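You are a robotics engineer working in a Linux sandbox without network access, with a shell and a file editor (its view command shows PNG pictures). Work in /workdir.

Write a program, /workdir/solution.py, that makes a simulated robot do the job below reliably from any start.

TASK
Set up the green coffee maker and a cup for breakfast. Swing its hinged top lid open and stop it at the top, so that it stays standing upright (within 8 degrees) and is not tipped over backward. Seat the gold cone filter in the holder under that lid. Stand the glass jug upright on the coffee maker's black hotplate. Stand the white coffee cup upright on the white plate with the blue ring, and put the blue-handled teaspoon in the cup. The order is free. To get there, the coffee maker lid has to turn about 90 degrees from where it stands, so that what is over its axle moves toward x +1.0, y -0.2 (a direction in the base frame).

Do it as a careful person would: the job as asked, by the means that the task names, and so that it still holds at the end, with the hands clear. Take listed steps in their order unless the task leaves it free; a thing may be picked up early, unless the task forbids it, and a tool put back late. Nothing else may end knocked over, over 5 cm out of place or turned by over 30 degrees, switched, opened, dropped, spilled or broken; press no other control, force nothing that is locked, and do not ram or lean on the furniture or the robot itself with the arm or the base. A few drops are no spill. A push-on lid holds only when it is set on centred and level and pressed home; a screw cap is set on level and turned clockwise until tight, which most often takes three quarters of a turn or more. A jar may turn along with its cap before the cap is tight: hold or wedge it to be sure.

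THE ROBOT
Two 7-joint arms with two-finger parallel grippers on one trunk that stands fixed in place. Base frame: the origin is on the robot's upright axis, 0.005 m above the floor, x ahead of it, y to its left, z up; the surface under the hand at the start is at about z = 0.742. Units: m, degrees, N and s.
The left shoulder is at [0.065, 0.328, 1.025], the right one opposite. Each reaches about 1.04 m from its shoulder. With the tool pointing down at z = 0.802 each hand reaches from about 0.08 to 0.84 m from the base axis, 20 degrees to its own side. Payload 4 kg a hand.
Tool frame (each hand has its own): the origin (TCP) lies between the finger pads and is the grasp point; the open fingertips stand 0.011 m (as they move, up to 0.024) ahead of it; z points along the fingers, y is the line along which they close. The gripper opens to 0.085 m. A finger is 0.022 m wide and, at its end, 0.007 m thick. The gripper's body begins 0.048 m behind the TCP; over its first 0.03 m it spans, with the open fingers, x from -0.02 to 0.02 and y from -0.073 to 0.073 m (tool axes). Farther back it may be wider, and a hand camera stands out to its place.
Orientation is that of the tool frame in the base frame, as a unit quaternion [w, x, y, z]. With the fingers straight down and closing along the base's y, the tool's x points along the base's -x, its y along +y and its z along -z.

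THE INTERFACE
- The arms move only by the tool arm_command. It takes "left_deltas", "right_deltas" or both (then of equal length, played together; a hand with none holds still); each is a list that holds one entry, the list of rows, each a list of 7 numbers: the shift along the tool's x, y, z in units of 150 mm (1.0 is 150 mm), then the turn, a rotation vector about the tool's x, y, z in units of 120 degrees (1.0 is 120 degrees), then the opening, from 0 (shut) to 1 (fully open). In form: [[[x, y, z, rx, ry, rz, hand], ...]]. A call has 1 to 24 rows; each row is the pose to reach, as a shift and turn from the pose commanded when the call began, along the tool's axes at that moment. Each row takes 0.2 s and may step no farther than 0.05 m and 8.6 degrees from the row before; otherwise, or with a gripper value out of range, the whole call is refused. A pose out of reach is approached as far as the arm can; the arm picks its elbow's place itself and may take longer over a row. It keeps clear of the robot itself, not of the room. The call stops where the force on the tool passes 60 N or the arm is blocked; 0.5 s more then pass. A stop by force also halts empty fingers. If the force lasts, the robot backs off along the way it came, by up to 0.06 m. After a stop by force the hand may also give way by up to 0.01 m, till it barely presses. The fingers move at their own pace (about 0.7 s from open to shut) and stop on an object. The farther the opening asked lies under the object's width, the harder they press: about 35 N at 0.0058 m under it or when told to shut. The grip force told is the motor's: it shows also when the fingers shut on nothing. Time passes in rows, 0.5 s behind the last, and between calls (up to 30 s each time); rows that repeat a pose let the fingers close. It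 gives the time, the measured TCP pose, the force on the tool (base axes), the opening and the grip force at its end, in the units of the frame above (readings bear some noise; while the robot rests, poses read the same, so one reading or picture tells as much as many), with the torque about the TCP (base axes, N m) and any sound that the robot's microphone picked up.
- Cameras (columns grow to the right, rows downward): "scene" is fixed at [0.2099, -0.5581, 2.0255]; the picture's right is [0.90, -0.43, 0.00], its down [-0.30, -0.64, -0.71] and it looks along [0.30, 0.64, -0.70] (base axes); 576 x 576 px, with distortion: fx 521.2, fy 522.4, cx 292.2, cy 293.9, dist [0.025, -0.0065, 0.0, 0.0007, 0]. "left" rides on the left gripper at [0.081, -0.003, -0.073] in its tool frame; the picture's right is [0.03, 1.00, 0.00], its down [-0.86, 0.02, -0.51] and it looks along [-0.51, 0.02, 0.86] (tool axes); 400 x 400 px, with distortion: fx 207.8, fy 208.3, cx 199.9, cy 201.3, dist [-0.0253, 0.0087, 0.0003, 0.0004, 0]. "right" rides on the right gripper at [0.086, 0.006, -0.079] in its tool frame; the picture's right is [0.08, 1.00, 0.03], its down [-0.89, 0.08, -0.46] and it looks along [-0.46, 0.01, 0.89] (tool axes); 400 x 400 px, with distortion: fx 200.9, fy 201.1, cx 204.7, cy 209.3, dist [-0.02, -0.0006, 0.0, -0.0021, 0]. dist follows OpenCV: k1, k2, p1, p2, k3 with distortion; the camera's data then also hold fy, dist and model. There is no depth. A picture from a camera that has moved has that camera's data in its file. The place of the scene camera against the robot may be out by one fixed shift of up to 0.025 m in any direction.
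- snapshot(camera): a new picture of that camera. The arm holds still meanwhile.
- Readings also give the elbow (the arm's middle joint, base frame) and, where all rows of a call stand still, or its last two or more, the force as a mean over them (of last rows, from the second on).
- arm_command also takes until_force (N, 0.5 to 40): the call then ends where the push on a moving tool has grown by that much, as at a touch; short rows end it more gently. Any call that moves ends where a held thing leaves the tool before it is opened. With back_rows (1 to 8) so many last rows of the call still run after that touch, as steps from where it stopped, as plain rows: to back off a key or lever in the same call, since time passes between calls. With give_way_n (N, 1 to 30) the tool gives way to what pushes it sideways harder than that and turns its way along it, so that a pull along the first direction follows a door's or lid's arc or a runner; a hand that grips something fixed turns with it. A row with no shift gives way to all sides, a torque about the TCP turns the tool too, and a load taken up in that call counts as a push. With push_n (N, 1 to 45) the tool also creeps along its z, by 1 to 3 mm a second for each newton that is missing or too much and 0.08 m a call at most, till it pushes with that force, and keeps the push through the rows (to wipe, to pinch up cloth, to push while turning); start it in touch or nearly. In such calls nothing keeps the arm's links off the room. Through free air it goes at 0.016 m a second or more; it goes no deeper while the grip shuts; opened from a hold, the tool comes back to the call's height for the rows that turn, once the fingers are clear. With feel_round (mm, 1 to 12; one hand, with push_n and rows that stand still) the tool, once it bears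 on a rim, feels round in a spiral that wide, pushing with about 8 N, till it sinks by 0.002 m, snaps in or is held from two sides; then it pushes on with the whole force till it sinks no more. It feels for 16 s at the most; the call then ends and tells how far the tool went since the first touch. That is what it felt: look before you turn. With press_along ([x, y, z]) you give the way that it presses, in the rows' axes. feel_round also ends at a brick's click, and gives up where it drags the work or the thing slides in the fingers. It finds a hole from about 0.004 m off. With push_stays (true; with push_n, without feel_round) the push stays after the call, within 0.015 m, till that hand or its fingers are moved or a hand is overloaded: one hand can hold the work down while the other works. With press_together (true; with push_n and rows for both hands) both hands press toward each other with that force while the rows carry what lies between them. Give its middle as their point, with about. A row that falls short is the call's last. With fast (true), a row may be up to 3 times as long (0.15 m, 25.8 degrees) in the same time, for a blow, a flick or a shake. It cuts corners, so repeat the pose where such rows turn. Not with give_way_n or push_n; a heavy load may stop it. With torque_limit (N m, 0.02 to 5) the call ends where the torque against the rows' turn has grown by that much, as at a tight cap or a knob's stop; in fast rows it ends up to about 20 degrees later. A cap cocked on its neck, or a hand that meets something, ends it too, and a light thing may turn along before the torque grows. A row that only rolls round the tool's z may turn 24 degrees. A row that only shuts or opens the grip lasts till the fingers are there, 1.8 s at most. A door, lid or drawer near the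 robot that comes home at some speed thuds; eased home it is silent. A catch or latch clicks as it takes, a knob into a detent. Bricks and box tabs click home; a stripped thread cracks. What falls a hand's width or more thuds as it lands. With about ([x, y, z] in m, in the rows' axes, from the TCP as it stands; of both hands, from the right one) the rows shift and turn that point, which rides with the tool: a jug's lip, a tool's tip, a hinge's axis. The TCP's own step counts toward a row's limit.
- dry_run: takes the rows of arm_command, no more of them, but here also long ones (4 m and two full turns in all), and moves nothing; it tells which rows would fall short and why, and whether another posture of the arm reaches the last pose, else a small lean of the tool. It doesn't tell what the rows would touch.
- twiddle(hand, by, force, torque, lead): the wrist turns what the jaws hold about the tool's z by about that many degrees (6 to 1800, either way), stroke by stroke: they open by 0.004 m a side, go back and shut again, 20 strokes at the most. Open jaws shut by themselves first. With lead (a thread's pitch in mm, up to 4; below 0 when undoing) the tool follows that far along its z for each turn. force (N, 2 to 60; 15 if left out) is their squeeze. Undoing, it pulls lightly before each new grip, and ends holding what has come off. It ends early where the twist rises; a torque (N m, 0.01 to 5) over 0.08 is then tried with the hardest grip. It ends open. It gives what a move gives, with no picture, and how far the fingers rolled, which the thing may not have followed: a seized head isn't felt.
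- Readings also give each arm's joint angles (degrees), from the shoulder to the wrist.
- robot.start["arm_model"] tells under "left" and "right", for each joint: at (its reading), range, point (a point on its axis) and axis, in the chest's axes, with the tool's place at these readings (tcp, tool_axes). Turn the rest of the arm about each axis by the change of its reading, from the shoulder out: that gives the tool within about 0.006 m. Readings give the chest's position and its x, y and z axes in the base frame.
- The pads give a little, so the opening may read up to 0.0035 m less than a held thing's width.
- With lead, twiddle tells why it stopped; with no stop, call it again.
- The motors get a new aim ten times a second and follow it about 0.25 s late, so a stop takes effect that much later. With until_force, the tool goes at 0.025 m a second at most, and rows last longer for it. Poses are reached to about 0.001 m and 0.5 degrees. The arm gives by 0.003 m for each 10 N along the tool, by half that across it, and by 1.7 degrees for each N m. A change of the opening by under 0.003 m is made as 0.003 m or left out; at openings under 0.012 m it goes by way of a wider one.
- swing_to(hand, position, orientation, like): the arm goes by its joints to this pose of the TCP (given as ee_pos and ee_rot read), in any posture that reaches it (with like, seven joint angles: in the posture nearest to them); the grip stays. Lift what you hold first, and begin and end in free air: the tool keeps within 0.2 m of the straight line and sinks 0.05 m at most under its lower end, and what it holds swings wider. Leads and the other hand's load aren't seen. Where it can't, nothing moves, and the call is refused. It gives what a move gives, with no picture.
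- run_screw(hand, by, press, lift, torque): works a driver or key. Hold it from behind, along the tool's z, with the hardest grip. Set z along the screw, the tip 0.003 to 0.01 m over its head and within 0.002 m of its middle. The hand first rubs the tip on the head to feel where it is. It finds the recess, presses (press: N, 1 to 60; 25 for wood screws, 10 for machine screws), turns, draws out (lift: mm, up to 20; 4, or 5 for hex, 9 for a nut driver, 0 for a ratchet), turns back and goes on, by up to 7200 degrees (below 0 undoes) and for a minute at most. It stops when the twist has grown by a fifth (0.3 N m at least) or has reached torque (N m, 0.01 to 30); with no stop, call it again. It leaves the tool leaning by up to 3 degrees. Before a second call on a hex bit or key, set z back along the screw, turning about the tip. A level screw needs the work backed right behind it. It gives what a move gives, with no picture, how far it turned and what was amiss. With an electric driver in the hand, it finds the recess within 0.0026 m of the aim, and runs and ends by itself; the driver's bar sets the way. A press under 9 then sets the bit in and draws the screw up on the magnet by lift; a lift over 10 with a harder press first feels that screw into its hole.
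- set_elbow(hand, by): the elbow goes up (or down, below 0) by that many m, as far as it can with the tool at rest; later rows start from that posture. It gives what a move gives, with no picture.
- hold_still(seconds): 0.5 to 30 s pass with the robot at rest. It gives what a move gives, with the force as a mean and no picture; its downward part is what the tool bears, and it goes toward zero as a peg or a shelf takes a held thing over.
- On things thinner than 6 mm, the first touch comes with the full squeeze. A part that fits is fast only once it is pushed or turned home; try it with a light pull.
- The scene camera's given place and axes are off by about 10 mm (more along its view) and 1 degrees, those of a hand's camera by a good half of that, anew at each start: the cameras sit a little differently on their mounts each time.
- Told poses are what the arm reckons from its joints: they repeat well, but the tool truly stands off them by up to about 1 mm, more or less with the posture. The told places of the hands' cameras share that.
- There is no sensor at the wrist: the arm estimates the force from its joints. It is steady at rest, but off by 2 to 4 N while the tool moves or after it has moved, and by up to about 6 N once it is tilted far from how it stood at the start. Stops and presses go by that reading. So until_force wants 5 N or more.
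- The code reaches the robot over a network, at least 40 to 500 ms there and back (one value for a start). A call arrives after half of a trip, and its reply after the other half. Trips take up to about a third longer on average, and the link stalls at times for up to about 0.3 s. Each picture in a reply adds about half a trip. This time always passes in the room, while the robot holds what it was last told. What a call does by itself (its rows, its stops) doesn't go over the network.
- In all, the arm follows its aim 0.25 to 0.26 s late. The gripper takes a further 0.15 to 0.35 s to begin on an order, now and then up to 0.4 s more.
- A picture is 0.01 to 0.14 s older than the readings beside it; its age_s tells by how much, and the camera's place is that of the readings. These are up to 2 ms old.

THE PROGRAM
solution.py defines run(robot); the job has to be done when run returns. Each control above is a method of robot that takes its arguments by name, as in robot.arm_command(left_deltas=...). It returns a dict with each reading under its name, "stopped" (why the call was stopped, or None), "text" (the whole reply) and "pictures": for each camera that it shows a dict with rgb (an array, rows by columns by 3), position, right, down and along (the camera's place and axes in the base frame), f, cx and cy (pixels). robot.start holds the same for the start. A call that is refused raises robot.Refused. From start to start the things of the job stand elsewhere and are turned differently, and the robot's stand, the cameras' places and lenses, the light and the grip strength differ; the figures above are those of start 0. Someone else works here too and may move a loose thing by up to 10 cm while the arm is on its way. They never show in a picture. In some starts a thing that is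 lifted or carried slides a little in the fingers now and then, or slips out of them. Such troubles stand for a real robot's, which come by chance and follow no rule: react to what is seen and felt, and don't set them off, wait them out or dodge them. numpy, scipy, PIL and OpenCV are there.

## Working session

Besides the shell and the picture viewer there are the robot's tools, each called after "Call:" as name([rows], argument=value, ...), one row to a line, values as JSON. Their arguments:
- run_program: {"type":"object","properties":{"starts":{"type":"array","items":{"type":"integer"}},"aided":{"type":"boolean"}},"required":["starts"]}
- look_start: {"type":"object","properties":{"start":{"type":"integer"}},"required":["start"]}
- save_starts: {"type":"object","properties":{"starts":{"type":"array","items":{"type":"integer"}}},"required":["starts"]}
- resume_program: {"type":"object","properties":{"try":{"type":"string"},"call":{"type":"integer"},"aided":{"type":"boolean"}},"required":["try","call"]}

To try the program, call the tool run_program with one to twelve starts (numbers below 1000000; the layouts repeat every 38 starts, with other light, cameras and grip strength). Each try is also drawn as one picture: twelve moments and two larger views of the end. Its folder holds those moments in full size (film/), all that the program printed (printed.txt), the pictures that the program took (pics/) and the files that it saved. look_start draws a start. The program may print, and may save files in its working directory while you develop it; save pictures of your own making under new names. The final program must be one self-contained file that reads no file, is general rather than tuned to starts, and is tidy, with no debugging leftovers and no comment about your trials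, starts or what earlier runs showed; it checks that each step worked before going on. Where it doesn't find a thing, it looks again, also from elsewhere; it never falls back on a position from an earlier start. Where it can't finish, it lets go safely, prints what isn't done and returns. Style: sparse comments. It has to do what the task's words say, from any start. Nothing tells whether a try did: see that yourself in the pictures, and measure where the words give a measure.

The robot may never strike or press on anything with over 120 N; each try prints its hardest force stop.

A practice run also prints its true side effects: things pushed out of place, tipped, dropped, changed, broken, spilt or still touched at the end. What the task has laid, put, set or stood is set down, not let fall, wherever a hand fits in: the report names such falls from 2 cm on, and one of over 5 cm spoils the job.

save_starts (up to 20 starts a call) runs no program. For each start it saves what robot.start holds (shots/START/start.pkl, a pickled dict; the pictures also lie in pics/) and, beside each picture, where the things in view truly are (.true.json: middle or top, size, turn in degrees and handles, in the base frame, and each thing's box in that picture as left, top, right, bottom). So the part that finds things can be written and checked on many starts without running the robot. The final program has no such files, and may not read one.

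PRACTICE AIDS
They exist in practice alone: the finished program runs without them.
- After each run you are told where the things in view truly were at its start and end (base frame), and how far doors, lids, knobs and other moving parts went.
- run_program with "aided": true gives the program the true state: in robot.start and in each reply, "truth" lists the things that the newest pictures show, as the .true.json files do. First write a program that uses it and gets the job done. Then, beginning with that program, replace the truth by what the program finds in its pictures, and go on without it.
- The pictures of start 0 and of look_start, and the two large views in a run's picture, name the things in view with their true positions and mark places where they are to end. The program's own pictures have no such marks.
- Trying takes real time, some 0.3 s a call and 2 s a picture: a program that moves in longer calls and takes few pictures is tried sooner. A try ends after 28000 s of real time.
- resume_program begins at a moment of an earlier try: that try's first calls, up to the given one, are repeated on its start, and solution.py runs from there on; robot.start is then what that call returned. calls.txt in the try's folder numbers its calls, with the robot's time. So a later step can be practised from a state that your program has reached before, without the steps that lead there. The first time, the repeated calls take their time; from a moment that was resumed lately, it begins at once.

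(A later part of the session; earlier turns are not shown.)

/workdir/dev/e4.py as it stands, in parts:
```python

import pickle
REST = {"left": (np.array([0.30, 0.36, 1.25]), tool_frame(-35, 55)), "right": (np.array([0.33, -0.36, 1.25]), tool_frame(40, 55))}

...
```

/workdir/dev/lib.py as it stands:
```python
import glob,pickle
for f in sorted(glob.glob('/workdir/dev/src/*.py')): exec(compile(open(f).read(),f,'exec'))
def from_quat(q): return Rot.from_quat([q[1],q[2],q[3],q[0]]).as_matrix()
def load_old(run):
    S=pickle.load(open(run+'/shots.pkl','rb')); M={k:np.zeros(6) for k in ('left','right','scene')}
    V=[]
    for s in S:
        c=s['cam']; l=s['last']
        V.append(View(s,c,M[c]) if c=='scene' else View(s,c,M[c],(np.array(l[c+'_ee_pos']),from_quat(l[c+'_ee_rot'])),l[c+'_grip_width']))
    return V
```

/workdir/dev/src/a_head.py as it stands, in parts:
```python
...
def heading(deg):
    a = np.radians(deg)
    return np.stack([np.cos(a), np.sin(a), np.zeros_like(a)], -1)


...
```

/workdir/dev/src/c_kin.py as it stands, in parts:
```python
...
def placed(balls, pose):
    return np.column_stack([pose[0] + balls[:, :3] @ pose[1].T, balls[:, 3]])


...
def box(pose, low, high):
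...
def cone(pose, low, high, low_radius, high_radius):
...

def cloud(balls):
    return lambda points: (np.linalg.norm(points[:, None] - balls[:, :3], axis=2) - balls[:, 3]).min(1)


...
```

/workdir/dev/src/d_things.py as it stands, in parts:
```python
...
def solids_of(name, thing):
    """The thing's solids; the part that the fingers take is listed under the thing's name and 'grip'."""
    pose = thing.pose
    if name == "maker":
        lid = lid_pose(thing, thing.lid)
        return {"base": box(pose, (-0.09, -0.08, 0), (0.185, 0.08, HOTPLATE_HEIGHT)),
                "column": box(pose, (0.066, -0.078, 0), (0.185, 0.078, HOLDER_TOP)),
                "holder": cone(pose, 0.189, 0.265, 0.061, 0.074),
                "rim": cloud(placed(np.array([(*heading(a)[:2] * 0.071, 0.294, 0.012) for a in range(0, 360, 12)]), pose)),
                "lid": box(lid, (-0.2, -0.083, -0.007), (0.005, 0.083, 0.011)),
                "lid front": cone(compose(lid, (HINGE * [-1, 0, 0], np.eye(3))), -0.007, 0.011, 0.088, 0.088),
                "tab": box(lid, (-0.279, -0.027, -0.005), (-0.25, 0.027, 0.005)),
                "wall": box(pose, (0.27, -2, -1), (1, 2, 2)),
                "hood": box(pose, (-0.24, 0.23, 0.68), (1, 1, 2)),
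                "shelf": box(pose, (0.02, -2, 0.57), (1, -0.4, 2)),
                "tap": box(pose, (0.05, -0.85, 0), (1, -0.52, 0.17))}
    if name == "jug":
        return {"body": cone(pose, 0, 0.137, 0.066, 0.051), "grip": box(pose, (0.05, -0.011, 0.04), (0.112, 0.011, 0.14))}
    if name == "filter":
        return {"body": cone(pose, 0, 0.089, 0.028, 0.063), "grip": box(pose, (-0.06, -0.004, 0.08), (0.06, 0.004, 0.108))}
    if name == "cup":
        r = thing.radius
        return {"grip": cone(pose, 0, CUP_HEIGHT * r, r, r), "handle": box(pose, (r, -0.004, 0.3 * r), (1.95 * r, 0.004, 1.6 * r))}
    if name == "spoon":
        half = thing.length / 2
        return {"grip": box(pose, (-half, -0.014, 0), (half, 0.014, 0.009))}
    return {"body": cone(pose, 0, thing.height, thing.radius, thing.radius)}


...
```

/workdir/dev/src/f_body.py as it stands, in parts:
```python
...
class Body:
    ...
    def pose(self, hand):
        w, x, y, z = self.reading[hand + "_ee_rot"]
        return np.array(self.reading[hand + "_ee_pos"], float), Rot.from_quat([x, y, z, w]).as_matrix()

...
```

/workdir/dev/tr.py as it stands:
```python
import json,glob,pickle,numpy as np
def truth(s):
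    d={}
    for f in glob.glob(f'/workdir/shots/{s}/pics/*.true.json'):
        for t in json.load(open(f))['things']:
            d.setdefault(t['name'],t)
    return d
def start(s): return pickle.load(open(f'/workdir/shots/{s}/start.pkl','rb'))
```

```bash
cd /workdir/dev; python - <<'E'
import re
s=open('src/c_kin.py').read()
s=s.replace('''def cloud(balls):''','''def ring(pose, z, radius, thickness):
    def distance(points):
        local = (points - pose[0]) @ pose[1]
        return np.hypot(np.hypot(local[:, 0], local[:, 1]) - radius, local[:, 2] - z) - thickness
    return distance


def cloud(balls):''')
open('src/c_kin.py','w').write(s)
s=open('src/d_things.py').read()
s=s.replace('''cloud(placed(np.array([(*heading(a)[:2] * 0.071, 0.294, 0.012) for a in range(0, 360, 12)]), pose))''','ring(pose, 0.294, 0.071, 0.012)')
s=s.replace('''{"body": cone(pose, 0, 0.089, 0.028, 0.063), "grip": box(pose, (-0.06, -0.004, 0.08), (0.06, 0.004, 0.108))}''','''{"body": cone(pose, 0, 0.065, 0.028, 0.054), "rim": ring(pose, 0.079, 0.054, 0.01),
                "grip": box(pose, (-0.06, -0.004, 0.08), (0.06, 0.004, 0.108))}''')
open('src/d_things.py','w').write(s)
E
(timeout 550 python sim.py "range(0,38,2)" > s1.txt & timeout 550 python sim.py "range(1,38,2)" > s2.txt; wait); sort -n s1.txt s2.txt
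```

```text
0 turn l c0.2 r16 -35/15>-65/14 0.2s | J l c0.4 r17 -65/68>-54/68 0.2s | F l c0.6 r19 -5/44>0/44 0.6s | C l c0.0 r15 -7/25>-7/25 0.3s | S l c0.5 r33 9/19>-120/35 0.5s
1 turn l c1.1 r17 0/0>0/0 0.3s | J l c0.4 r17 -65/68>-55/68 0.2s | F r c0.3 r19 93/52>59/52 0.6s | C l c0.0 r27 -27/25>-27/25 0.3s | S r c0.3 r34 -19/19>135/35 0.6s
2 turn l c0.9 r17 0/0>0/0 0.3s | J l c0.5 r17 -65/68>-43/68 0.2s | F r c0.4 r19 101/52>59/52 0.6s | C l c0.0 r14 47/25>47/25 0.3s | S r c0.6 r33 91/20>-29/35 0.5s
3 turn l c0.5 r16 -162/14>-65/14 0.2s | J l c0.5 r17 -65/68>-48/68 0.2s | F l c0.4 r19 -86/52>-45/52 0.6s | C l c0.0 r19 -29/25>-29/25 0.3s | S r c6.9 r 2 -20/15>88/45 0.2s
4 J r c1.2 r17 63/68>-10/68 0.3s | F r c0.3 r19 91/52>59/52 0.7s | C l c0.0 r14 29/25>29/25 0.3s | S r c0.4 r30 85/19>-60/35 0.4s
5 turn l c0.8 r17 0/0>0/0 0.2s | J l c0.5 r17 -65/68>-44/68 0.2s | F l c0.3 r19 -62/52>-30/52 0.5s | C l c0.0 r14 -7/25>-7/25 0.2s | S r c0.4 r33 111/20>-29/35 0.3s
6 J l c0.9 r17 -90/68>-57/68 0.2s | F l c0.0 r19 0/52>0/52 0.5s | C r c3.0 r 5 53/40>53/40 0.2s | S r c0.6 r33 62/19>-60/35 0.5s
7 turn l c0.4 r16 2/15>-65/14 0.9s | J l c0.6 r17 -65/68>-62/68 0.2s | F r c0.2 r19 102/52>75/52 0.6s | C l c0.0 r20 3/25>3/25 0.3s | S r c0.3 r33 100/19>-60/35 0.6s
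8 turn l c0.7 r16 177/14>-65/14 0.2s | J l c0.4 r17 -65/68>-55/68 0.2s | F r c0.1 r19 86/52>75/52 0.5s | C l c0.0 r14 20/25>20/25 0.2s | S l c0.5 r33 11/19>-120/35 0.5s
9 turn l c0.6 r16 -166/14>-65/14 0.2s | J l c0.5 r17 -65/68>-47/68 0.2s | F r c0.2 r19 78/52>59/52 0.5s | C r c0.2 r19 56/25>26/25 0.2s | S r c0.9 r32 0/0>15/55 0.2s
10 turn l c0.6 r16 -169/14>-65/14 0.2s | J l c0.5 r17 -65/68>-51/68 0.2s | F r c0.0 r19 72/52>75/52 0.5s | C l c0.0 r26 -17/25>-17/25 0.3s | S r c1.0 r29 0/0>15/55 0.2s
11 turn l c0.6 r16 -170/14>-65/14 0.2s | J l c0.4 r17 -65/68>-52/68 0.2s | F l c0.1 r19 9/52>0/52 0.6s | C l c0.0 r28 -50/25>-50/25 0.3s | S r c8.5 r 2 5/16>77/67 0.2s
12 J l c0.6 r17 -77/68>-49/68 0.2s | F l c0.3 r19 -76/52>-45/52 0.6s | C l c0.0 r14 49/25>49/25 0.3s | S r c0.2 r33 -14/19>149/35 0.6s
13 turn l c0.9 r17 0/0>0/0 0.2s | J l c0.4 r17 -65/68>-54/68 0.2s | F r c0.1 r19 82/52>75/52 0.5s | C l c0.0 r36 -14/25>-14/25 0.4s | S r c0.4 r33 7/19>149/35 0.6s
14 turn l c0.8 r17 0/0>0/0 0.2s | J l c0.5 r17 -65/68>-47/68 0.2s | F r c0.3 r19 90/52>59/52 0.5s | C l c2.3 r 7 12/25>12/25 0.2s | S r c0.4 r33 9/19>149/35 0.4s
15 turn l c0.9 r17 0/0>0/0 0.2s | J l c0.4 r17 -65/68>-54/68 0.2s | F r c0.0 r19 71/52>75/52 0.5s | C r c0.0 r14 49/25>49/25 0.2s | S r c0.4 r33 12/19>149/35 0.4s
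16 turn l c0.6 r16 -171/14>-65/14 0.2s | J l c0.6 r17 -65/68>-62/68 0.2s | F r c0.2 r19 93/52>75/52 0.5s | C r c0.0 r40 54/25>54/25 0.3s | S r c0.5 r33 172/10>-15/45 0.4s
17 turn l c0.9 r17 0/0>0/0 0.2s | J l c0.5 r17 -65/68>-48/68 0.2s | F l c0.0 r19 -4/52>0/52 0.6s | C r c0.0 r14 30/25>30/25 0.2s | S r c0.9 r32 0/0>120/54 0.4s
18 turn l c1.0 r17 0/0>0/0 0.2s | J l c0.6 r17 -65/68>-59/68 0.2s | F l c0.2 r19 -58/52>-30/52 0.5s | C NONE 0.2s | S NONE 0.2s
19 turn l c1.0 r17 0/0>0/0 0.2s | J l c0.4 r17 -65/68>-53/68 0.2s | F r c0.0 r19 63/52>59/52 0.5s | C l c0.0 r19 -14/25>-14/25 0.3s | S r c0.4 r33 7/19>149/35 0.4s
20 turn l c0.5 r16 -159/14>-65/14 0.2s | J l c0.5 r17 -65/68>-43/68 0.2s | F l c0.0 r19 19/52>14/52 0.5s | C l c0.0 r24 29/25>29/25 0.3s | S r c0.2 r33 -13/19>149/35 0.6s
21 J r c1.5 r17 95/68>-10/68 0.2s | F l c0.0 r19 -5/52>0/52 0.5s | C r c1.9 r 7 11/25>11/25 0.2s | S r c0.5 r18 -81/10>104/45 0.4s
22 turn l c0.4 r16 -144/14>-65/14 0.6s | J l c0.6 r17 -65/68>-58/68 0.2s | F r c0.1 r19 76/52>59/52 0.6s | C l c0.0 r14 44/25>44/25 0.3s | S r c0.4 r33 10/19>149/35 0.6s
23 turn l c1.0 r17 0/0>0/0 0.2s | J l c0.6 r17 -65/68>-58/68 0.2s | F r c0.2 r19 79/52>59/52 0.6s | C l c0.0 r17 -11/25>-11/25 0.3s | S r c0.3 r33 -2/19>149/35 0.6s
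24 turn l c0.5 r16 -154/14>-65/14 0.4s | J l c0.5 r17 -65/68>-50/68 0.2s | F l c0.1 r19 -7/52>0/52 0.5s | C l c0.0 r14 -32/25>-32/25 0.3s | S r c3.3 r24 30/11>105/55 0.2s
25 J r c4.7 r 2 25/60>2/59 0.2s | F l c0.1 r19 -9/52>0/52 0.6s | C l c0.0 r31 12/25>12/25 0.4s | S r c1.6 r33 -7/11>-15/67 0.2s
26 J l c0.6 r17 -81/68>-46/68 0.2s | F l c0.3 r19 -80/52>-45/52 0.5s | C l c0.0 r17 18/25>18/25 0.3s | S r c1.5 r33 -4/11>0/67 0.2s
27 J l c0.5 r17 -79/68>-55/68 0.2s | F r c0.1 r19 73/52>59/52 0.6s | C NONE 0.2s | S r c4.3 r24 -48/16>32/67 0.3s
28 turn l c0.7 r16 177/14>-65/14 0.2s | J l c0.4 r17 -65/68>-54/68 0.2s | F l c0.0 r19 14/52>14/52 0.5s | C l c0.0 r45 7/25>7/25 0.4s | S NONE 0.1s
29 J l c0.5 r17 -76/68>-53/68 0.2s | F l c0.0 r19 -17/52>-14/52 0.6s | C l c0.0 r25 -22/25>-22/25 0.3s | S r c0.5 r33 156/10>-29/45 0.4s
30 J r c1.3 r16 27/59>1/59 0.2s | F r c0.7 r16 83/59>59/59 0.6s | C r c0.2 r14 85/25>85/25 0.2s | S r c0.6 r33 14/19>135/35 0.6s
31 turn l c1.0 r17 0/0>0/0 0.2s | J l c0.5 r17 -65/68>-47/68 0.2s | F l c0.6 r16 -6/44>0/44 0.5s | C l c0.0 r14 -28/25>-28/25 0.3s | S r c0.3 r33 -7/19>149/35 0.5s
32 J r c1.2 r17 69/68>-2/68 0.2s | F r c0.3 r19 89/52>59/52 0.5s | C r c0.0 r16 54/25>54/25 0.2s | S r c0.6 r15 -47/29>135/24 0.4s
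33 turn l c0.9 r17 0/0>0/0 0.2s | J l c0.5 r17 -65/68>-44/68 0.2s | F r c0.1 r19 66/52>59/52 0.5s | C l c0.0 r15 6/25>6/25 0.2s | S r c0.9 r32 0/0>0/54 0.2s
34 turn l c1.0 r17 0/0>0/0 0.2s | J l c0.4 r17 -65/68>-53/68 0.2s | F l c0.0 r19 -3/52>0/52 0.5s | C r c0.0 r24 103/25>103/25 0.2s | S r c0.4 r33 -3/19>135/35 0.4s
35 turn l c0.2 r16 -23/14>-65/14 0.2s | J l c0.5 r17 -65/68>-44/68 0.2s | F l c0.5 r19 -83/52>-30/52 0.5s | C l c0.0 r42 24/25>24/25 0.3s | S r c3.9 r15 40/16>77/67 0.2s
36 turn l c0.9 r17 0/0>0/0 0.2s | J l c0.4 r17 -65/68>-54/68 0.2s | F r c0.1 r19 81/52>75/52 0.5s | C l c0.0 r20 23/25>23/25 0.3s | S r c0.5 r33 -173/10>0/45 0.3s
37 turn l c0.6 r16 -178/14>-65/14 0.2s | J l c0.4 r17 -65/68>-53/68 0.2s | F r c0.1 r19 86/52>75/52 0.5s | C l c0.0 r35 12/25>12/25 0.3s | S r c0.5 r33 5/19>135/35 0.4s
```

```bash
cd /workdir/dev; python - <<'E'
s=open('e4.py').read()
s=s.replace("import pickle\n","import pickle, builtins\nLOG = open('log.txt', 'w')\ndef print(*a):\n    builtins.print(*a, file=LOG, flush=True)\n    if a and a[0] in ('LOST', 'MOVED', 'no plan', 'no view'): builtins.print(*a)\n")
open('e4.py','w').write(s)
E
(cat src/*.py; sed -n '/^def things_from_truth/,/^    return o/p' sim.py; cat e4.py) > ../solution.py
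```

```text
(no output)
```

Call:
run_program(starts=[1,4,6,9,21,30], aided=true)

```text
start 1: the program ran to its end; ended at 267 s after 146 calls; force stops 0; side effects: none; picture: runs/007_start1/film.png
truly, at the start (base frame, m): coffee maker lid middle [0.673, 0.062, 1.223], turned to -0.0 degrees (shut 0.0, open 100.0); coffee filter middle [0.439, -0.177, 0.963], turned -87.0 degrees; coffee jug middle [0.432, 0.242, 0.979], turned -38.0 degrees; coffee maker hotplate top [0.624, 0.071, 0.939], turned -100.0 degrees; coffee cup middle [0.6, -0.096, 0.939], turned 138.0 degrees; side plate middle [0.404, 0.041, 0.921], turned -102.0 degrees; teaspoon middle [0.594, -0.197, 0.914], turned -19.0 degrees; hob plus key middle [0.407, 0.416, 0.882], slid to -0.0 (shut 0.0, open 0.002); hob minus key middle [0.413, 0.466, 0.882], slid to -0.0 (shut 0.0, open 0.002); small front ring key middle [0.422, 0.554, 0.882], slid to -0.0 (shut 0.0, open 0.002); oven temperature dial middle [0.344, 0.459, 0.778], turned to 0.0 degrees (shut 0.0, open 300.0); large back ring key middle [0.429, 0.616, 0.882], slid to -0.0 (shut 0.0, open 0.002); tap spout middle [0.677, -0.546, 1.002], turned to 0.0 degrees (shut -20.0, open 75.0); coffee maker switch middle [0.536, 0.033, 0.925], turned to -10.0 degrees (shut -10.0, open 10.0); small back ring key middle [0.435, 0.677, 0.882], slid to -0.0 (shut 0.0, open 0.002); coffee maker middle [0.673, 0.062, 1.062], turned -100.0 degrees
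truly, at the end (base frame, m): coffee maker lid middle [0.81, 0.036, 1.353], turned to 88.2 degrees (shut 0.0, open 100.0); coffee filter middle [0.636, 0.064, 1.155], turned -121.0 degrees; coffee jug middle [0.619, 0.081, 1.009], turned 127.0 degrees; coffee maker hotplate top [0.634, 0.063, 0.939], turned -99.0 degrees; coffee cup middle [0.392, 0.052, 0.948], turned 137.0 degrees; side plate middle [0.404, 0.041, 0.921], turned -102.0 degrees; teaspoon middle [0.376, 0.058, 0.98], turned -25.0 degrees; coffee cup1 top [0.403, 0.042, 0.923], turned 137.0 degrees; hob plus key middle [0.407, 0.416, 0.882], slid to -0.0 (shut 0.0, open 0.002); small front ring key middle [0.422, 0.554, 0.882], slid to -0.0 (shut 0.0, open 0.002)
truly, parts that move: coffee maker lid turns from 0 (shut) to 100 (open) degrees: -0 at the start, -0 to 88.2 on the way, 88.2 at the end; hob plus key slides from 0 (shut) to 2 (open) mm: -0 at the start, -0 to -0 on the way, -0 at the end; hob minus key slides from 0 (shut) to 2 (open) mm: -0 at the start, -0 to -0 on the way, -0 at the end; small front ring key slides from 0 (shut) to 2 (open) mm: -0 at the start, -0 to -0 on the way, -0 at the end; oven temperature dial turns from 0 (shut) to 300 (open) degrees: 0 at the start, 0 to 0 on the way, 0 at the end; large back ring key slides from 0 (shut) to 2 (open) mm: -0 at the start, -0 to -0 on the way, -0 at the end; tap spout turns from -20 (shut) to 75 (open) degrees: 0 at the start, 0 to 0 on the way, 0 at the end; coffee maker switch turns from -10 (shut) to 10 (open) degrees: -10 at the start, -10 to -10 on the way, -10 at the end
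no plan jug
MOVED filter [ 0.439 -0.177  0.909] [ 0.442 -0.113  0.909]

start 4: the program ran to its end; ended at 224 s after 130 calls; force stops 0; side effects: none; picture: runs/007_start4/film.png
truly, at the start (base frame, m): coffee maker lid middle [0.678, 0.025, 1.219], turned to -0.0 degrees (shut 0.0, open 100.0); coffee filter middle [0.401, -0.179, 0.959], turned -89.0 degrees; coffee jug middle [0.409, 0.19, 0.975], turned -117.0 degrees; coffee maker hotplate top [0.63, 0.034, 0.935], turned -100.0 degrees; coffee cup middle [0.593, -0.144, 0.933], turned -105.0 degrees; side plate middle [0.43, 0.017, 0.916], turned -89.0 degrees; teaspoon middle [0.667, -0.242, 0.911], turned 85.0 degrees; hob plus key middle [0.415, 0.38, 0.878], slid to -0.0 (shut 0.0, open 0.002); hob minus key middle [0.42, 0.429, 0.878], slid to -0.0 (shut 0.0, open 0.002); small front ring key middle [0.43, 0.518, 0.878], slid to -0.0 (shut 0.0, open 0.002); large back ring key middle [0.437, 0.58, 0.878], slid to -0.0 (shut 0.0, open 0.002); oven temperature dial middle [0.352, 0.423, 0.774], turned to 0.0 degrees (shut 0.0, open 300.0); small back ring key middle [0.444, 0.641, 0.878], slid to -0.0 (shut 0.0, open 0.002); tap spout middle [0.68, -0.584, 0.998], turned to 0.0 degrees (shut -20.0, open 75.0); washing-up liquid cap middle [0.788, -0.264, 1.088], turned -96.0 degrees; coffee maker switch middle [0.542, -0.003, 0.921], turned to -10.0 degrees (shut -10.0, open 10.0)
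truly, at the end (base frame, m): coffee maker lid middle [0.814, -0.002, 1.349], turned to 87.7 degrees (shut 0.0, open 100.0); coffee filter middle [0.639, 0.026, 1.151], turned -120.0 degrees; coffee jug middle [0.616, 0.032, 1.005], turned 170.0 degrees; coffee maker hotplate top [0.64, 0.026, 0.935], turned -99.0 degrees; coffee cup middle [0.425, 0.003, 0.941], turned -105.0 degrees; side plate middle [0.43, 0.017, 0.916], turned -89.0 degrees; teaspoon middle [0.444, -0.009, 0.97], turned 124.0 degrees; coffee cup1 top [0.429, 0.016, 0.918], turned -105.0 degrees; hob plus key middle [0.415, 0.38, 0.878], slid to -0.0 (shut 0.0, open 0.002); hob minus key middle [0.42, 0.429, 0.878], slid to -0.0 (shut 0.0, open 0.002); small front ring key middle [0.43, 0.518, 0.878], slid to -0.0 (shut 0.0, open 0.002)
truly, parts that move: coffee maker lid turns from 0 (shut) to 100 (open) degrees: -0 at the start, -0 to 87.7 on the way, 87.7 at the end; hob plus key slides from 0 (shut) to 2 (open) mm: -0 at the start, -0 to -0 on the way, -0 at the end; hob minus key slides from 0 (shut) to 2 (open) mm: -0 at the start, -0 to -0 on the way, -0 at the end; small front ring key slides from 0 (shut) to 2 (open) mm: -0 at the start, -0 to -0 on the way, -0 at the end; large back ring key slides from 0 (shut) to 2 (open) mm: -0 at the start, -0 to -0 on the way, -0 at the end; oven temperature dial turns from 0 (shut) to 300 (open) degrees: 0 at the start, 0 to 0 on the way, 0 at the end; small back ring key slides from 0 (shut) to 2 (open) mm: -0 at the start, -0 to -0 on the way, -0 at the end; tap spout turns from -20 (shut) to 75 (open) degrees: 0 at the start, 0 to 0 on the way, 0 at the end
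MOVED jug [0.42012277 0.21182966 0.905     ] [0.47612277 0.18982966 0.905     ]

start 6: the program ran to its end; ended at 249 s after 123 calls; force stops 0; side effects: none; picture: runs/007_start6/film.png
truly, at the start (base frame, m): coffee maker lid middle [0.66, 0.133, 1.206], turned to -0.0 degrees (shut 0.0, open 100.0); coffee filter middle [0.494, -0.111, 0.946], turned 180.0 degrees; coffee jug middle [0.354, 0.239, 0.962], turned 90.0 degrees; coffee maker hotplate top [0.611, 0.131, 0.922], turned -88.0 degrees; coffee cup middle [0.741, -0.047, 0.922], turned 113.0 degrees; side plate middle [0.409, 0.05, 0.904], turned -94.0 degrees; teaspoon middle [0.615, -0.037, 0.897], turned 62.0 degrees; coffee cup1 top [0.747, -0.061, 0.897], turned 113.0 degrees; hob plus key middle [0.325, 0.421, 0.865], slid to -0.0 (shut 0.0, open 0.002); hob minus key middle [0.319, 0.47, 0.865], slid to -0.0 (shut 0.0, open 0.002); small front ring key middle [0.309, 0.559, 0.865], slid to -0.0 (shut 0.0, open 0.002); coffee maker switch middle [0.533, 0.075, 0.908], turned to -10.0 degrees (shut -10.0, open 10.0); large back ring key middle [0.302, 0.62, 0.865], slid to -0.0 (shut 0.0, open 0.002); coffee maker middle [0.66, 0.133, 1.045], turned -88.0 degrees; oven temperature dial middle [0.254, 0.449, 0.761], turned to 0.0 degrees (shut 0.0, open 300.0); small back ring key middle [0.295, 0.682, 0.865], slid to -0.0 (shut 0.0, open 0.002)
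truly, at the end (base frame, m): coffee maker lid middle [0.796, 0.137, 1.336], turned to 87.9 degrees (shut 0.0, open 100.0); coffee filter middle [0.619, 0.128, 1.138], turned 180.0 degrees; coffee jug middle [0.603, 0.15, 0.992], turned 123.0 degrees; coffee maker hotplate top [0.619, 0.128, 0.922], turned -87.0 degrees; coffee cup middle [0.403, 0.063, 0.931], turned 113.0 degrees; side plate middle [0.409, 0.05, 0.904], turned -94.0 degrees; teaspoon middle [0.425, 0.021, 0.963], turned 130.0 degrees; coffee cup1 top [0.409, 0.049, 0.906], turned 113.0 degrees; hob plus key middle [0.325, 0.421, 0.865], slid to -0.0 (shut 0.0, open 0.002); hob minus key middle [0.319, 0.47, 0.865], slid to -0.0 (shut 0.0, open 0.002); small front ring key middle [0.309, 0.559, 0.865], slid to -0.0 (shut 0.0, open 0.002)
truly, parts that move: coffee maker lid turns from 0 (shut) to 100 (open) degrees: -0 at the start, -0 to 87.9 on the way, 87.9 at the end; hob plus key slides from 0 (shut) to 2 (open) mm: -0 at the start, -0 to -0 on the way, -0 at the end; hob minus key slides from 0 (shut) to 2 (open) mm: -0 at the start, -0 to -0 on the way, -0 at the end; small front ring key slides from 0 (shut) to 2 (open) mm: -0 at the start, -0 to -0 on the way, -0 at the end; coffee maker switch turns from -10 (shut) to 10 (open) degrees: -10 at the start, -10 to -10 on the way, -10 at the end; large back ring key slides from 0 (shut) to 2 (open) mm: -0 at the start, -0 to -0 on the way, -0 at the end; oven temperature dial turns from 0 (shut) to 300 (open) degrees: 0 at the start, 0 to 0 on the way, 0 at the end; small back ring key slides from 0 (shut) to 2 (open) mm: -0 at the start, -0 to -0 on the way, -0 at the end

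start 9: the program ran to its end; ended at 240 s after 138 calls; force stops 0; side effects: none; picture: runs/007_start9/film.png
truly, at the start (base frame, m): coffee maker lid middle [0.669, 0.104, 1.22], turned to -0.0 degrees (shut 0.0, open 100.0); coffee filter middle [0.434, -0.117, 0.961], turned -102.0 degrees; coffee jug middle [0.427, 0.244, 0.976], turned 14.0 degrees; coffee maker hotplate top [0.62, 0.106, 0.937], turned -93.0 degrees; coffee cup middle [0.678, -0.051, 0.934], turned 102.0 degrees; side plate middle [0.414, 0.063, 0.917], turned -100.0 degrees; teaspoon middle [0.629, -0.18, 0.911], turned -170.0 degrees; coffee cup1 top [0.68, -0.064, 0.911], turned 102.0 degrees; hob plus key middle [0.359, 0.42, 0.879], slid to -0.0 (shut 0.0, open 0.002); hob minus key middle [0.358, 0.47, 0.879], slid to -0.0 (shut 0.0, open 0.002); small front ring key middle [0.356, 0.559, 0.879], slid to -0.0 (shut 0.0, open 0.002); large back ring key middle [0.355, 0.621, 0.879], slid to -0.0 (shut 0.0, open 0.002); coffee maker switch middle [0.537, 0.058, 0.922], turned to -10.0 degrees (shut -10.0, open 10.0); oven temperature dial middle [0.291, 0.455, 0.775], turned to 0.0 degrees (shut 0.0, open 300.0); coffee maker middle [0.668, 0.104, 1.059], turned -93.0 degrees; small back ring key middle [0.353, 0.683, 0.879], slid to -0.0 (shut 0.0, open 0.002)
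truly, at the end (base frame, m): coffee maker lid middle [0.806, 0.097, 1.351], turned to 88.6 degrees (shut 0.0, open 100.0); coffee filter middle [0.63, 0.103, 1.153], turned -119.0 degrees; coffee jug middle [0.608, 0.117, 1.006], turned 133.0 degrees; coffee maker hotplate top [0.627, 0.101, 0.937], turned -92.0 degrees; coffee cup middle [0.412, 0.078, 0.942], turned 105.0 degrees; side plate middle [0.414, 0.063, 0.917], turned -100.0 degrees; teaspoon middle [0.444, 0.071, 0.971], turned -165.0 degrees; coffee cup1 top [0.416, 0.065, 0.919], turned 105.0 degrees; hob plus key middle [0.359, 0.42, 0.879], slid to -0.0 (shut 0.0, open 0.002); hob minus key middle [0.358, 0.47, 0.879], slid to -0.0 (shut 0.0, open 0.002)
truly, parts that move: coffee maker lid turns from 0 (shut) to 100 (open) degrees: -0 at the start, -0 to 88.6 on the way, 88.6 at the end; hob plus key slides from 0 (shut) to 2 (open) mm: -0 at the start, -0 to -0 on the way, -0 at the end; hob minus key slides from 0 (shut) to 2 (open) mm: -0 at the start, -0 to -0 on the way, -0 at the end; small front ring key slides from 0 (shut) to 2 (open) mm: -0 at the start, -0 to -0 on the way, -0 at the end; large back ring key slides from 0 (shut) to 2 (open) mm: -0 at the start, -0 to -0 on the way, -0 at the end; coffee maker switch turns from -10 (shut) to 10 (open) degrees: -10 at the start, -10 to -10 on the way, -10 at the end; oven temperature dial turns from 0 (shut) to 300 (open) degrees: 0 at the start, 0 to 0 on the way, 0 at the end; small back ring key slides from 0 (shut) to 2 (open) mm: -0 at the start, -0 to -0 on the way, -0 at the end
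no plan jug

start 21: the program crashed; ended at 193 s after 106 calls; force stops 0; side effects: coffee jug was let fall 4 cm into its place; picture: runs/007_start21/film.png
truly, at the start (base frame, m): coffee maker lid middle [0.707, 0.056, 1.204], turned to -0.0 degrees (shut 0.0, open 100.0); coffee filter middle [0.459, -0.156, 0.945], turned 175.0 degrees; coffee jug middle [0.44, 0.225, 0.961], turned -85.0 degrees; coffee maker hotplate top [0.659, 0.064, 0.921], turned -101.0 degrees; coffee cup middle [0.735, -0.115, 0.919], turned -48.0 degrees; side plate middle [0.466, 0.024, 0.902], turned -104.0 degrees; teaspoon middle [0.577, -0.158, 0.895], turned -81.0 degrees; coffee cup1 top [0.726, -0.104, 0.895], turned -48.0 degrees; hob plus key middle [0.444, 0.411, 0.863], slid to -0.0 (shut 0.0, open 0.002); hob minus key middle [0.45, 0.461, 0.863], slid to -0.0 (shut 0.0, open 0.002); small front ring key middle [0.46, 0.549, 0.863], slid to -0.0 (shut 0.0, open 0.002); oven temperature dial middle [0.382, 0.455, 0.759], turned to 0.0 degrees (shut 0.0, open 300.0); large back ring key middle [0.467, 0.611, 0.863], slid to -0.0 (shut 0.0, open 0.002); tap spout middle [0.707, -0.553, 0.984], turned to 0.0 degrees (shut -20.0, open 75.0); coffee maker switch middle [0.571, 0.028, 0.907], turned to -10.0 degrees (shut -10.0, open 10.0); small back ring key middle [0.474, 0.672, 0.863], slid to -0.0 (shut 0.0, open 0.002)
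truly, at the end (base frame, m): coffee maker lid middle [0.839, 0.031, 1.335], turned to 90.4 degrees (shut 0.0, open 100.0); coffee filter middle [0.662, 0.064, 1.137], turned 180.0 degrees; coffee jug middle [0.438, 0.171, 0.965], turned -104.0 degrees; coffee maker hotplate top [0.659, 0.064, 0.921], turned -101.0 degrees; coffee cup middle [0.47, 0.008, 0.928], turned -78.0 degrees; side plate middle [0.466, 0.023, 0.902], turned -105.0 degrees; teaspoon middle [0.577, -0.158, 0.895], turned -81.0 degrees; coffee cup1 top [0.467, 0.022, 0.904], turned -78.0 degrees; hob plus key middle [0.444, 0.411, 0.863], slid to -0.0 (shut 0.0, open 0.002); hob minus key middle [0.45, 0.461, 0.863], slid to -0.0 (shut 0.0, open 0.002)
truly, parts that move: coffee maker lid turns from 0 (shut) to 100 (open) degrees: -0 at the start, -0 to 90.4 on the way, 90.4 at the end; hob plus key slides from 0 (shut) to 2 (open) mm: -0 at the start, -0 to -0 on the way, -0 at the end; hob minus key slides from 0 (shut) to 2 (open) mm: -0 at the start, -0 to -0 on the way, -0 at the end; small front ring key slides from 0 (shut) to 2 (open) mm: -0 at the start, -0 to -0 on the way, -0 at the end; oven temperature dial turns from 0 (shut) to 300 (open) degrees: 0 at the start, 0 to 0 on the way, 0 at the end; large back ring key slides from 0 (shut) to 2 (open) mm: -0 at the start, -0 to -0 on the way, -0 at the end; tap spout turns from -20 (shut) to 75 (open) degrees: 0 at the start, 0 to 0 on the way, 0 at the end; coffee maker switch turns from -10 (shut) to 10 (open) degrees: -10 at the start, -10 to -10 on the way, -10 at the end
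LOST 
Traceback (most recent call last):
  File "solution.py", line 855, in run
    j.shift('cup', lambda: cup_grips(th['cup']), lambda: cup_routes(th), ['plate'], -2, ['right'])
    ~~~~~~~^^^^^^^^^^^^^^^^^^^^^^^^^^^^^^^^^^^^^^^^^^^^^^^^^^^^^^^^^^^^^^^^^^^^^^^^^^^^^^^^^^^^^^^
  File "solution.py", line 827, in shift
    P.go(h, REST[h])
    ~~~~^^^^^^^^^^^^
  File "solution.py", line 580, in go
    self.travel(hand, q)
    ~~~~~~~~~~~^^^^^^^^^
  File "solution.py", line 571, in travel
    raise Failed(f"the {hand} arm does not get through")
<run_path>.Failed: the right arm does not get through

start 30: the program crashed; ended at 86 s after 46 calls; force stops 0; side effects: none; picture: runs/007_start30/film.png
truly, at the start (base frame, m): coffee maker lid middle [0.671, 0.205, 1.215], turned to -0.0 degrees (shut 0.0, open 100.0); coffee filter middle [0.525, -0.055, 0.955], turned 83.0 degrees; coffee jug middle [0.409, 0.317, 0.971], turned -153.0 degrees; coffee maker hotplate top [0.622, 0.204, 0.931], turned -88.0 degrees; coffee cup middle [0.7, 0.03, 0.93], turned -50.0 degrees; side plate middle [0.425, 0.149, 0.913], turned -103.0 degrees; teaspoon middle [0.719, -0.064, 0.906], turned 14.0 degrees; coffee cup1 top [0.691, 0.041, 0.906], turned -50.0 degrees; hob plus key middle [0.338, 0.496, 0.873], slid to -0.0 (shut 0.0, open 0.002); coffee maker switch middle [0.543, 0.149, 0.917], turned to -10.0 degrees (shut -10.0, open 10.0); hob minus key middle [0.332, 0.546, 0.873], slid to -0.0 (shut 0.0, open 0.002); coffee maker middle [0.671, 0.205, 1.054], turned -88.0 degrees; oven temperature dial middle [0.267, 0.525, 0.769], turned to 0.0 degrees (shut 0.0, open 300.0); utensil drawer middle [0.548, 0.141, 0.774], slid to 0.0 (shut 0.0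, open 0.384)
truly, at the end (base frame, m): coffee maker lid middle [0.671, 0.205, 1.215], turned to -0.0 degrees (shut 0.0, open 100.0); coffee filter middle [0.525, -0.055, 0.955], turned 83.0 degrees; coffee jug middle [0.601, 0.191, 1.001], turned -148.0 degrees; coffee maker hotplate top [0.622, 0.204, 0.931], turned -88.0 degrees; coffee cup middle [0.7, 0.03, 0.93], turned -50.0 degrees; side plate middle [0.425, 0.149, 0.913], turned -103.0 degrees; teaspoon middle [0.719, -0.064, 0.906], turned 14.0 degrees; coffee cup1 top [0.691, 0.041, 0.906], turned -50.0 degrees; hob plus key middle [0.338, 0.496, 0.873], slid to -0.0 (shut 0.0, open 0.002); hob minus key middle [0.332, 0.546, 0.873], slid to -0.0 (shut 0.0, open 0.002)
truly, parts that move: coffee maker lid turns from 0 (shut) to 100 (open) degrees: -0 at the start, -0 to -0 on the way, -0 at the end; hob plus key slides from 0 (shut) to 2 (open) mm: -0 at the start, -0 to -0 on the way, -0 at the end; coffee maker switch turns from -10 (shut) to 10 (open) degrees: -10 at the start, -10 to -10 on the way, -10 at the end; hob minus key slides from 0 (shut) to 2 (open) mm: -0 at the start, -0 to -0 on the way, -0 at the end; oven temperature dial turns from 0 (shut) to 300 (open) degrees: 0 at the start, 0 to 0 on the way, 0 at the end; utensil drawer slides from 0 (shut) to 384 (open) mm: 0 at the start, 0 to 0 on the way, 0 at the end; tap spout turns from -20 (shut) to 75 (open) degrees: 0 at the start, 0 to 0 on the way, 0 at the end; small front ring key slides from 0 (shut) to 2 (open) mm: -0 at the start, -0 to -0 on the way, -0 at the end
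Traceback (most recent call last):
  File "solution.py", line 853, in run
    j.lid()
    ~~~~~^^
  File "solution.py", line 838, in lid
    b.grip(h, 0); P.travel(h, q); s.snap(h, 'hover lid')
                  ~~~~~~~~^^^^^^
  File "solution.py", line 569, in travel
    if all(self.body.swing(hand, q) for q in self.way(hand, goal)):
       ~~~^^^^^^^^^^^^^^^^^^^^^^^^^^^^^^^^^^^^^^^^^^^^^^^^^^^^^^^^
  File "solution.py", line 569, in <genexpr>
    if all(self.body.swing(hand, q) for q in self.way(hand, goal)):
           ~~~~~~~~~~~~~~~^^^^^^^^^
  File "solution.py", line 493, in swing
    self.reading = self.robot.swing_to(hand=hand, position=p.tolist(), orientation=[w, x, y, z], like=np.degrees(q).tolist())
                   ~~~~~~~~~~~~~~~~~~~^^^^^^^^^^^^^^^^^^^^^^^^^^^^^^^^^^^^^^^^^^^^^^^^^^^^^^^^^^^^^^^^^^^^^^^^^^^^^^^^^^^^^^^
Refused: it found no way there; nothing moved
```

```bash
cd /workdir/runs; cat 007_start1/log.txt | cut -c1-170; python - <<'E'
import pickle
for r in (1,4,6,9):
    S=pickle.load(open(f'/workdir/runs/007_start{r}/shots.pkl','rb')); last=None
    for i,s in enumerate(S):
        t=s['truth'].get('coffee maker hotplate',{}).get('top')
        if t!=last: print(r,i,s['cam'],s['tag'],t); last=t
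E
```

```text
  5.9 rest left p[0.2999 0.3601 1.2501] F[-0.6, -1.0, 2.9] w0.0853 g0.0 None []
  11.8 rest right p[ 0.3302 -0.3598  1.25  ] F[-1.0, -1.5, -1.2] w0.0853 g0.0 None []
no plan jug
jug left 1.1 0.017 [-26.  44. -96.  74.  46. 106. 161.]
  50.5 hover left p[0.4723 0.2113 1.1122] F[-0.6, -1.8, 0.7] w0.0504 g0.2 [-0. -1.  1.  0. -1. -1.  1.] []
  52.8 reach left p[0.4709 0.2104 1.0471] F[0.3, 0.4, 1.0] w0.0504 g0.0 None []
  54.9 shut left p[0.471  0.2103 1.0474] F[0.6, 0.0, 0.5] w0.0216 g34.0 None []
  56.0 lift left p[0.4718 0.2113 1.0604] F[0.0, -0.6, -1.7] w0.0216 g33.8 None []
      {'centre': [0.432, 0.242, 0.992], 'yaw': -38.0, 'tilt': 0, 'foot_top_z': [0.922, 1.062]}
  61.8 over left p[0.3805 0.3244 1.0592] F[-0.3, -1.1, -1.7] w0.0216 g33.5 None []
      {'centre': [0.402, 0.279, 0.991], 'yaw': 115.0, 'tilt': 0, 'foot_top_z': [0.921, 1.061]}
  64.3 down left p[0.3803 0.3253 1.0472] F[0.9, 0.3, -2.3] w0.0216 g33.7 stopped in row 5 (left hand): the force on the tool changed by as much as was asked; the commande
      {'centre': [0.402, 0.28, 0.979], 'yaw': 115.0, 'tilt': 0, 'foot_top_z': [0.909, 1.049]}
  66.6 open left p[0.3814 0.325  1.0475] F[-0.9, -0.2, 1.4] w0.0504 g0.0 None []
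  68.3 back left p[0.3811 0.325  1.113 ] F[-0.1, -0.1, 0.0] w0.0504 g0.1 None []
      {'centre': [0.403, 0.28, 0.979], 'yaw': 115.0, 'tilt': 0, 'foot_top_z': [0.909, 1.049]}
jug left 0.4 0.017 [-108.   74. -103.  116.    8.   59.   70.]
  78.2 hover left p[0.3526 0.3882 1.0616] F[0.0, -0.7, 4.1] w0.0504 g0.0 [ 0.  0.  0.  0. -0. -0.  0.] []
  80.5 reach left p[0.3774 0.3348 1.0387] F[0.3, -0.4, 3.5] w0.0504 g0.0 None []
  82.6 shut left p[0.3773 0.3345 1.0384] F[-0.5, -0.3, 4.2] w0.022 g33.9 None []
  84.3 lift left p[0.378  0.3336 1.0795] F[-0.3, -0.5, -0.1] w0.022 g34.0 None []
      {'centre': [0.404, 0.279, 1.021], 'yaw': 115.0, 'tilt': 0, 'foot_top_z': [0.95, 1.091]}
  86.6 over left p[0.4575 0.224  1.0785] F[-0.6, -1.0, 0.5] w0.022 g33.5 None []
      {'centre': [0.492, 0.175, 1.02], 'yaw': 125.0, 'tilt': 0, 'foot_top_z': [0.95, 1.09]}
  94.2 near left p[0.5746 0.14   1.0795] F[0.6, -1.9, -0.8] w0.022 g34.2 None []
  95.9 down left p[0.5751 0.14   1.0679] F[-0.4, -1.4, 4.6] w0.022 g33.2 None []
      {'centre': [0.61, 0.091, 1.009], 'yaw': 125.0, 'tilt': 0, 'foot_top_z': [0.939, 1.08]}
  98.8 open left p[0.5751 0.1401 1.0678] F[-0.2, -1.5, 2.5] w0.0504 g0.0 None []
  100.5 back left p[0.541  0.1898 1.0905] F[-0.9, -1.2, 4.2] w0.0504 g0.1 None []
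      {'centre': [0.61, 0.09, 1.009], 'yaw': 125.0, 'tilt': 0, 'foot_top_z': [0.939, 1.079]}
lid right 15 (90, 100) [  42.   34.  -52.  108.  -66. -102.   53.]
  123.5 under right p[0.5152 0.0901 1.1946] F[-1.5, -0.5, -0.6] w0.0 g27.6 None []
  125.2 arc right p[0.5249 0.089  1.2479] F[-7.8, 0.7, -1.8] w0.0 g27.4 None []
10 7.8
  132.0 arc right p[0.7108 0.0559 1.4415] F[-4.0, 0.0, -1.4] w0.0 g27.4 None []
75 72.4
  134.9 arc right p[0.772  0.0452 1.452 ] F[-1.9, -2.9, -1.9] w0.0 g27.3 None []
90 88.2
88.2
filter right 0.3 0.019 [-46.  26. -36.  99. -36.  77. 118.]
  155.5 hover right p[ 0.4428 -0.2349  1.0588] F[-1.6, -1.5, -1.8] w0.04 g0.1 [ 0.  0. -0. -0.  0.  0. -0.] []
MOVED filter [ 0.439 -0.177  0.909] [ 0.442 -0.113  0.909]
filter right 0.3 0.019 [-39.  25. -39. 101. -39.  71. 114.]
  159.0 hover right p[ 0.4464 -0.1704  1.0581] F[-2.0, -2.1, -1.1] w0.04 g0.0 [ 0.  0.  0. -0.  0.  0. -0.] []
  161.5 reach right p[ 0.4427 -0.1206  1.0187] F[-0.6, -2.0, 0.7] w0.04 g0.1 None []
  163.8 shut right p[ 0.4427 -0.1205  1.0186] F[-0.6, -2.1, 0.5] w0.006 g32.3 None []
  165.1 lift right p[ 0.4418 -0.1195  1.0492] F[-1.8, -2.2, -1.2] w0.006 g32.2 None []
      {'centre': [0.442, -0.111, 0.995], 'yaw': -86.0, 'tilt': 1, 'foot_top_z': [0.939, 1.05]}
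  171.8 over right p[0.6305 0.0565 1.3423] F[-0.6, -1.4, -1.5] w0.006 g32.1 None []
      {'centre': [0.637, 0.064, 1.287], 'yaw': -120.0, 'tilt': 1, 'foot_top_z': [1.232, 1.342]}
  175.9 near right p[0.6305 0.0574 1.271 ] F[-0.9, -0.8, -0.5] w0.006 g32.0 None []
  181.6 down right p[0.6299 0.0571 1.2099] F[-1.5, -0.5, -1.0] w0.006 g32.2 stopped in row 24 (right hand): the force on the tool changed by as much as was asked; the com
      {'centre': [0.637, 0.064, 1.156], 'yaw': -120.0, 'tilt': 0, 'foot_top_z': [1.101, 1.21]}
  183.9 open right p[0.6304 0.0568 1.2101] F[-0.6, -0.3, -1.3] w0.04 g0.2 None []
  185.6 back right p[0.605  0.012  1.2501] F[-1.5, -1.1, -1.1] w0.04 g0.1 None []
      {'centre': [0.636, 0.064, 1.155], 'yaw': -121.0, 'tilt': 0, 'foot_top_z': [1.101, 1.209]}
cup right 0.0 0.026 [ 21.  32. -25.  78.  40.  68. -82.]
  203.5 hover right p[ 0.5867 -0.0937  1.0135] F[-0.1, -0.4, -1.2] w0.0853 g0.0 [ 1. -0.  3. -0. -2. -0.  1.] []
  205.8 reach right p[ 0.6109 -0.107   0.9538] F[0.7, -0.3, -1.0] w0.0853 g0.0 None []
  207.7 shut right p[ 0.6105 -0.1068  0.9539] F[0.7, 0.1, -1.1] w0.0724 g34.0 None []
  209.2 lift right p[ 0.6116 -0.1059  0.9918] F[-0.2, -0.7, -2.3] w0.0724 g33.5 None []
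      {'centre': [0.6, -0.096, 0.977], 'yaw': 137.0, 'tilt': 1, 'foot_top_z': [0.946, 1.007]}
  212.9 over right p[0.4016 0.0414 0.9919] F[-0.2, 0.4, -2.3] w0.0724 g33.5 None []
      {'centre': [0.39, 0.052, 0.977], 'yaw': 137.0, 'tilt': 0, 'foot_top_z': [0.947, 1.007]}
  216.6 down right p[0.4032 0.0413 0.9632] F[0.6, 0.3, -0.2] w0.0724 g33.7 stopped in row 11 (right hand): the force on the tool changed by as much as was asked; the comm
      {'centre': [0.392, 0.052, 0.948], 'yaw': 137.0, 'tilt': 0, 'foot_top_z': [0.919, 0.978]}
  218.7 open right p[0.4032 0.0413 0.9633] F[0.6, 0.3, -0.7] w0.0853 g0.0 None []
  220.4 back right p[0.3782 0.054  1.0226] F[-1.1, -0.9, -0.1] w0.0853 g0.0 None []
      {'centre': [0.392, 0.052, 0.948], 'yaw': 137.0, 'tilt': 0, 'foot_top_z': [0.919, 0.978]}
spoon right 0.2 0.034 [ 37.  19.  14.  97.  12.  51. -50.]
  237.8 hover right p[ 0.5338 -0.1758  0.9987] F[-0.6, -0.1, -0.1] w0.0324 g0.0 [ 1. -0.  1.  0. -0. -0.  0.] []
  240.2 reach right p[ 0.5533 -0.1835  0.9361] F[0.7, 0.8, -0.1] w0.0324 g0.2 None []
  242.0 shut right p[ 0.5537 -0.1831  0.937 ] F[0.5, 0.6, -0.4] w0.012 g33.7 None []
  243.6 lift right p[ 0.5546 -0.1838  0.9678] F[0.7, -1.8, -2.7] w0.012 g33.7 None []
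      {'centre': [0.595, -0.199, 0.945], 'yaw': -20.0, 'tilt': 1, 'foot_top_z': [0.94, 0.95]}
  248.2 over right p[0.3796 0.0537 1.1078] F[-0.9, -2.6, -0.5] w0.012 g33.5 None []
      {'centre': [0.378, 0.055, 1.061], 'yaw': -30.0, 'tilt': 65, 'foot_top_z': [0.992, 1.129]}
  251.5 near right p[0.3862 0.0508 1.0571] F[-1.4, -1.9, -0.5] w0.012 g33.9 None []
  254.4 down right p[0.3723 0.0587 1.0336] F[0.3, -2.8, 0.4] w0.012 g33.6 None []
      {'centre': [0.379, 0.056, 0.987], 'yaw': -30.0, 'tilt': 55, 'foot_top_z': [0.925, 1.049]}
  256.5 open right p[0.3723 0.0588 1.0339] F[0.5, -3.0, 0.7] w0.0316 g0.0 None []
  258.2 back right p[0.4051 0.0404 1.0869] F[-1.4, -1.3, -0.2] w0.0316 g0.0 None []
      {'centre': [0.376, 0.058, 0.98], 'yaw': -25.0, 'tilt': 53, 'foot_top_z': [0.919, 1.041]}
1 0 left start [0.624, 0.071, 0.939]
1 23 right lid [0.625, 0.071, 0.943]
1 24 right lid [0.634, 0.063, 0.939]
4 0 left start [0.63, 0.034, 0.935]
4 18 right lid [0.631, 0.033, 0.939]
4 19 right lid [0.64, 0.026, 0.935]
6 0 left start [0.611, 0.131, 0.922]
6 17 right lid [0.611, 0.131, 0.925]
6 18 right lid [0.619, 0.128, 0.922]
9 0 left start [0.62, 0.106, 0.937]
9 23 right lid [0.62, 0.107, 0.94]
9 24 right lid [0.627, 0.101, 0.937]
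```

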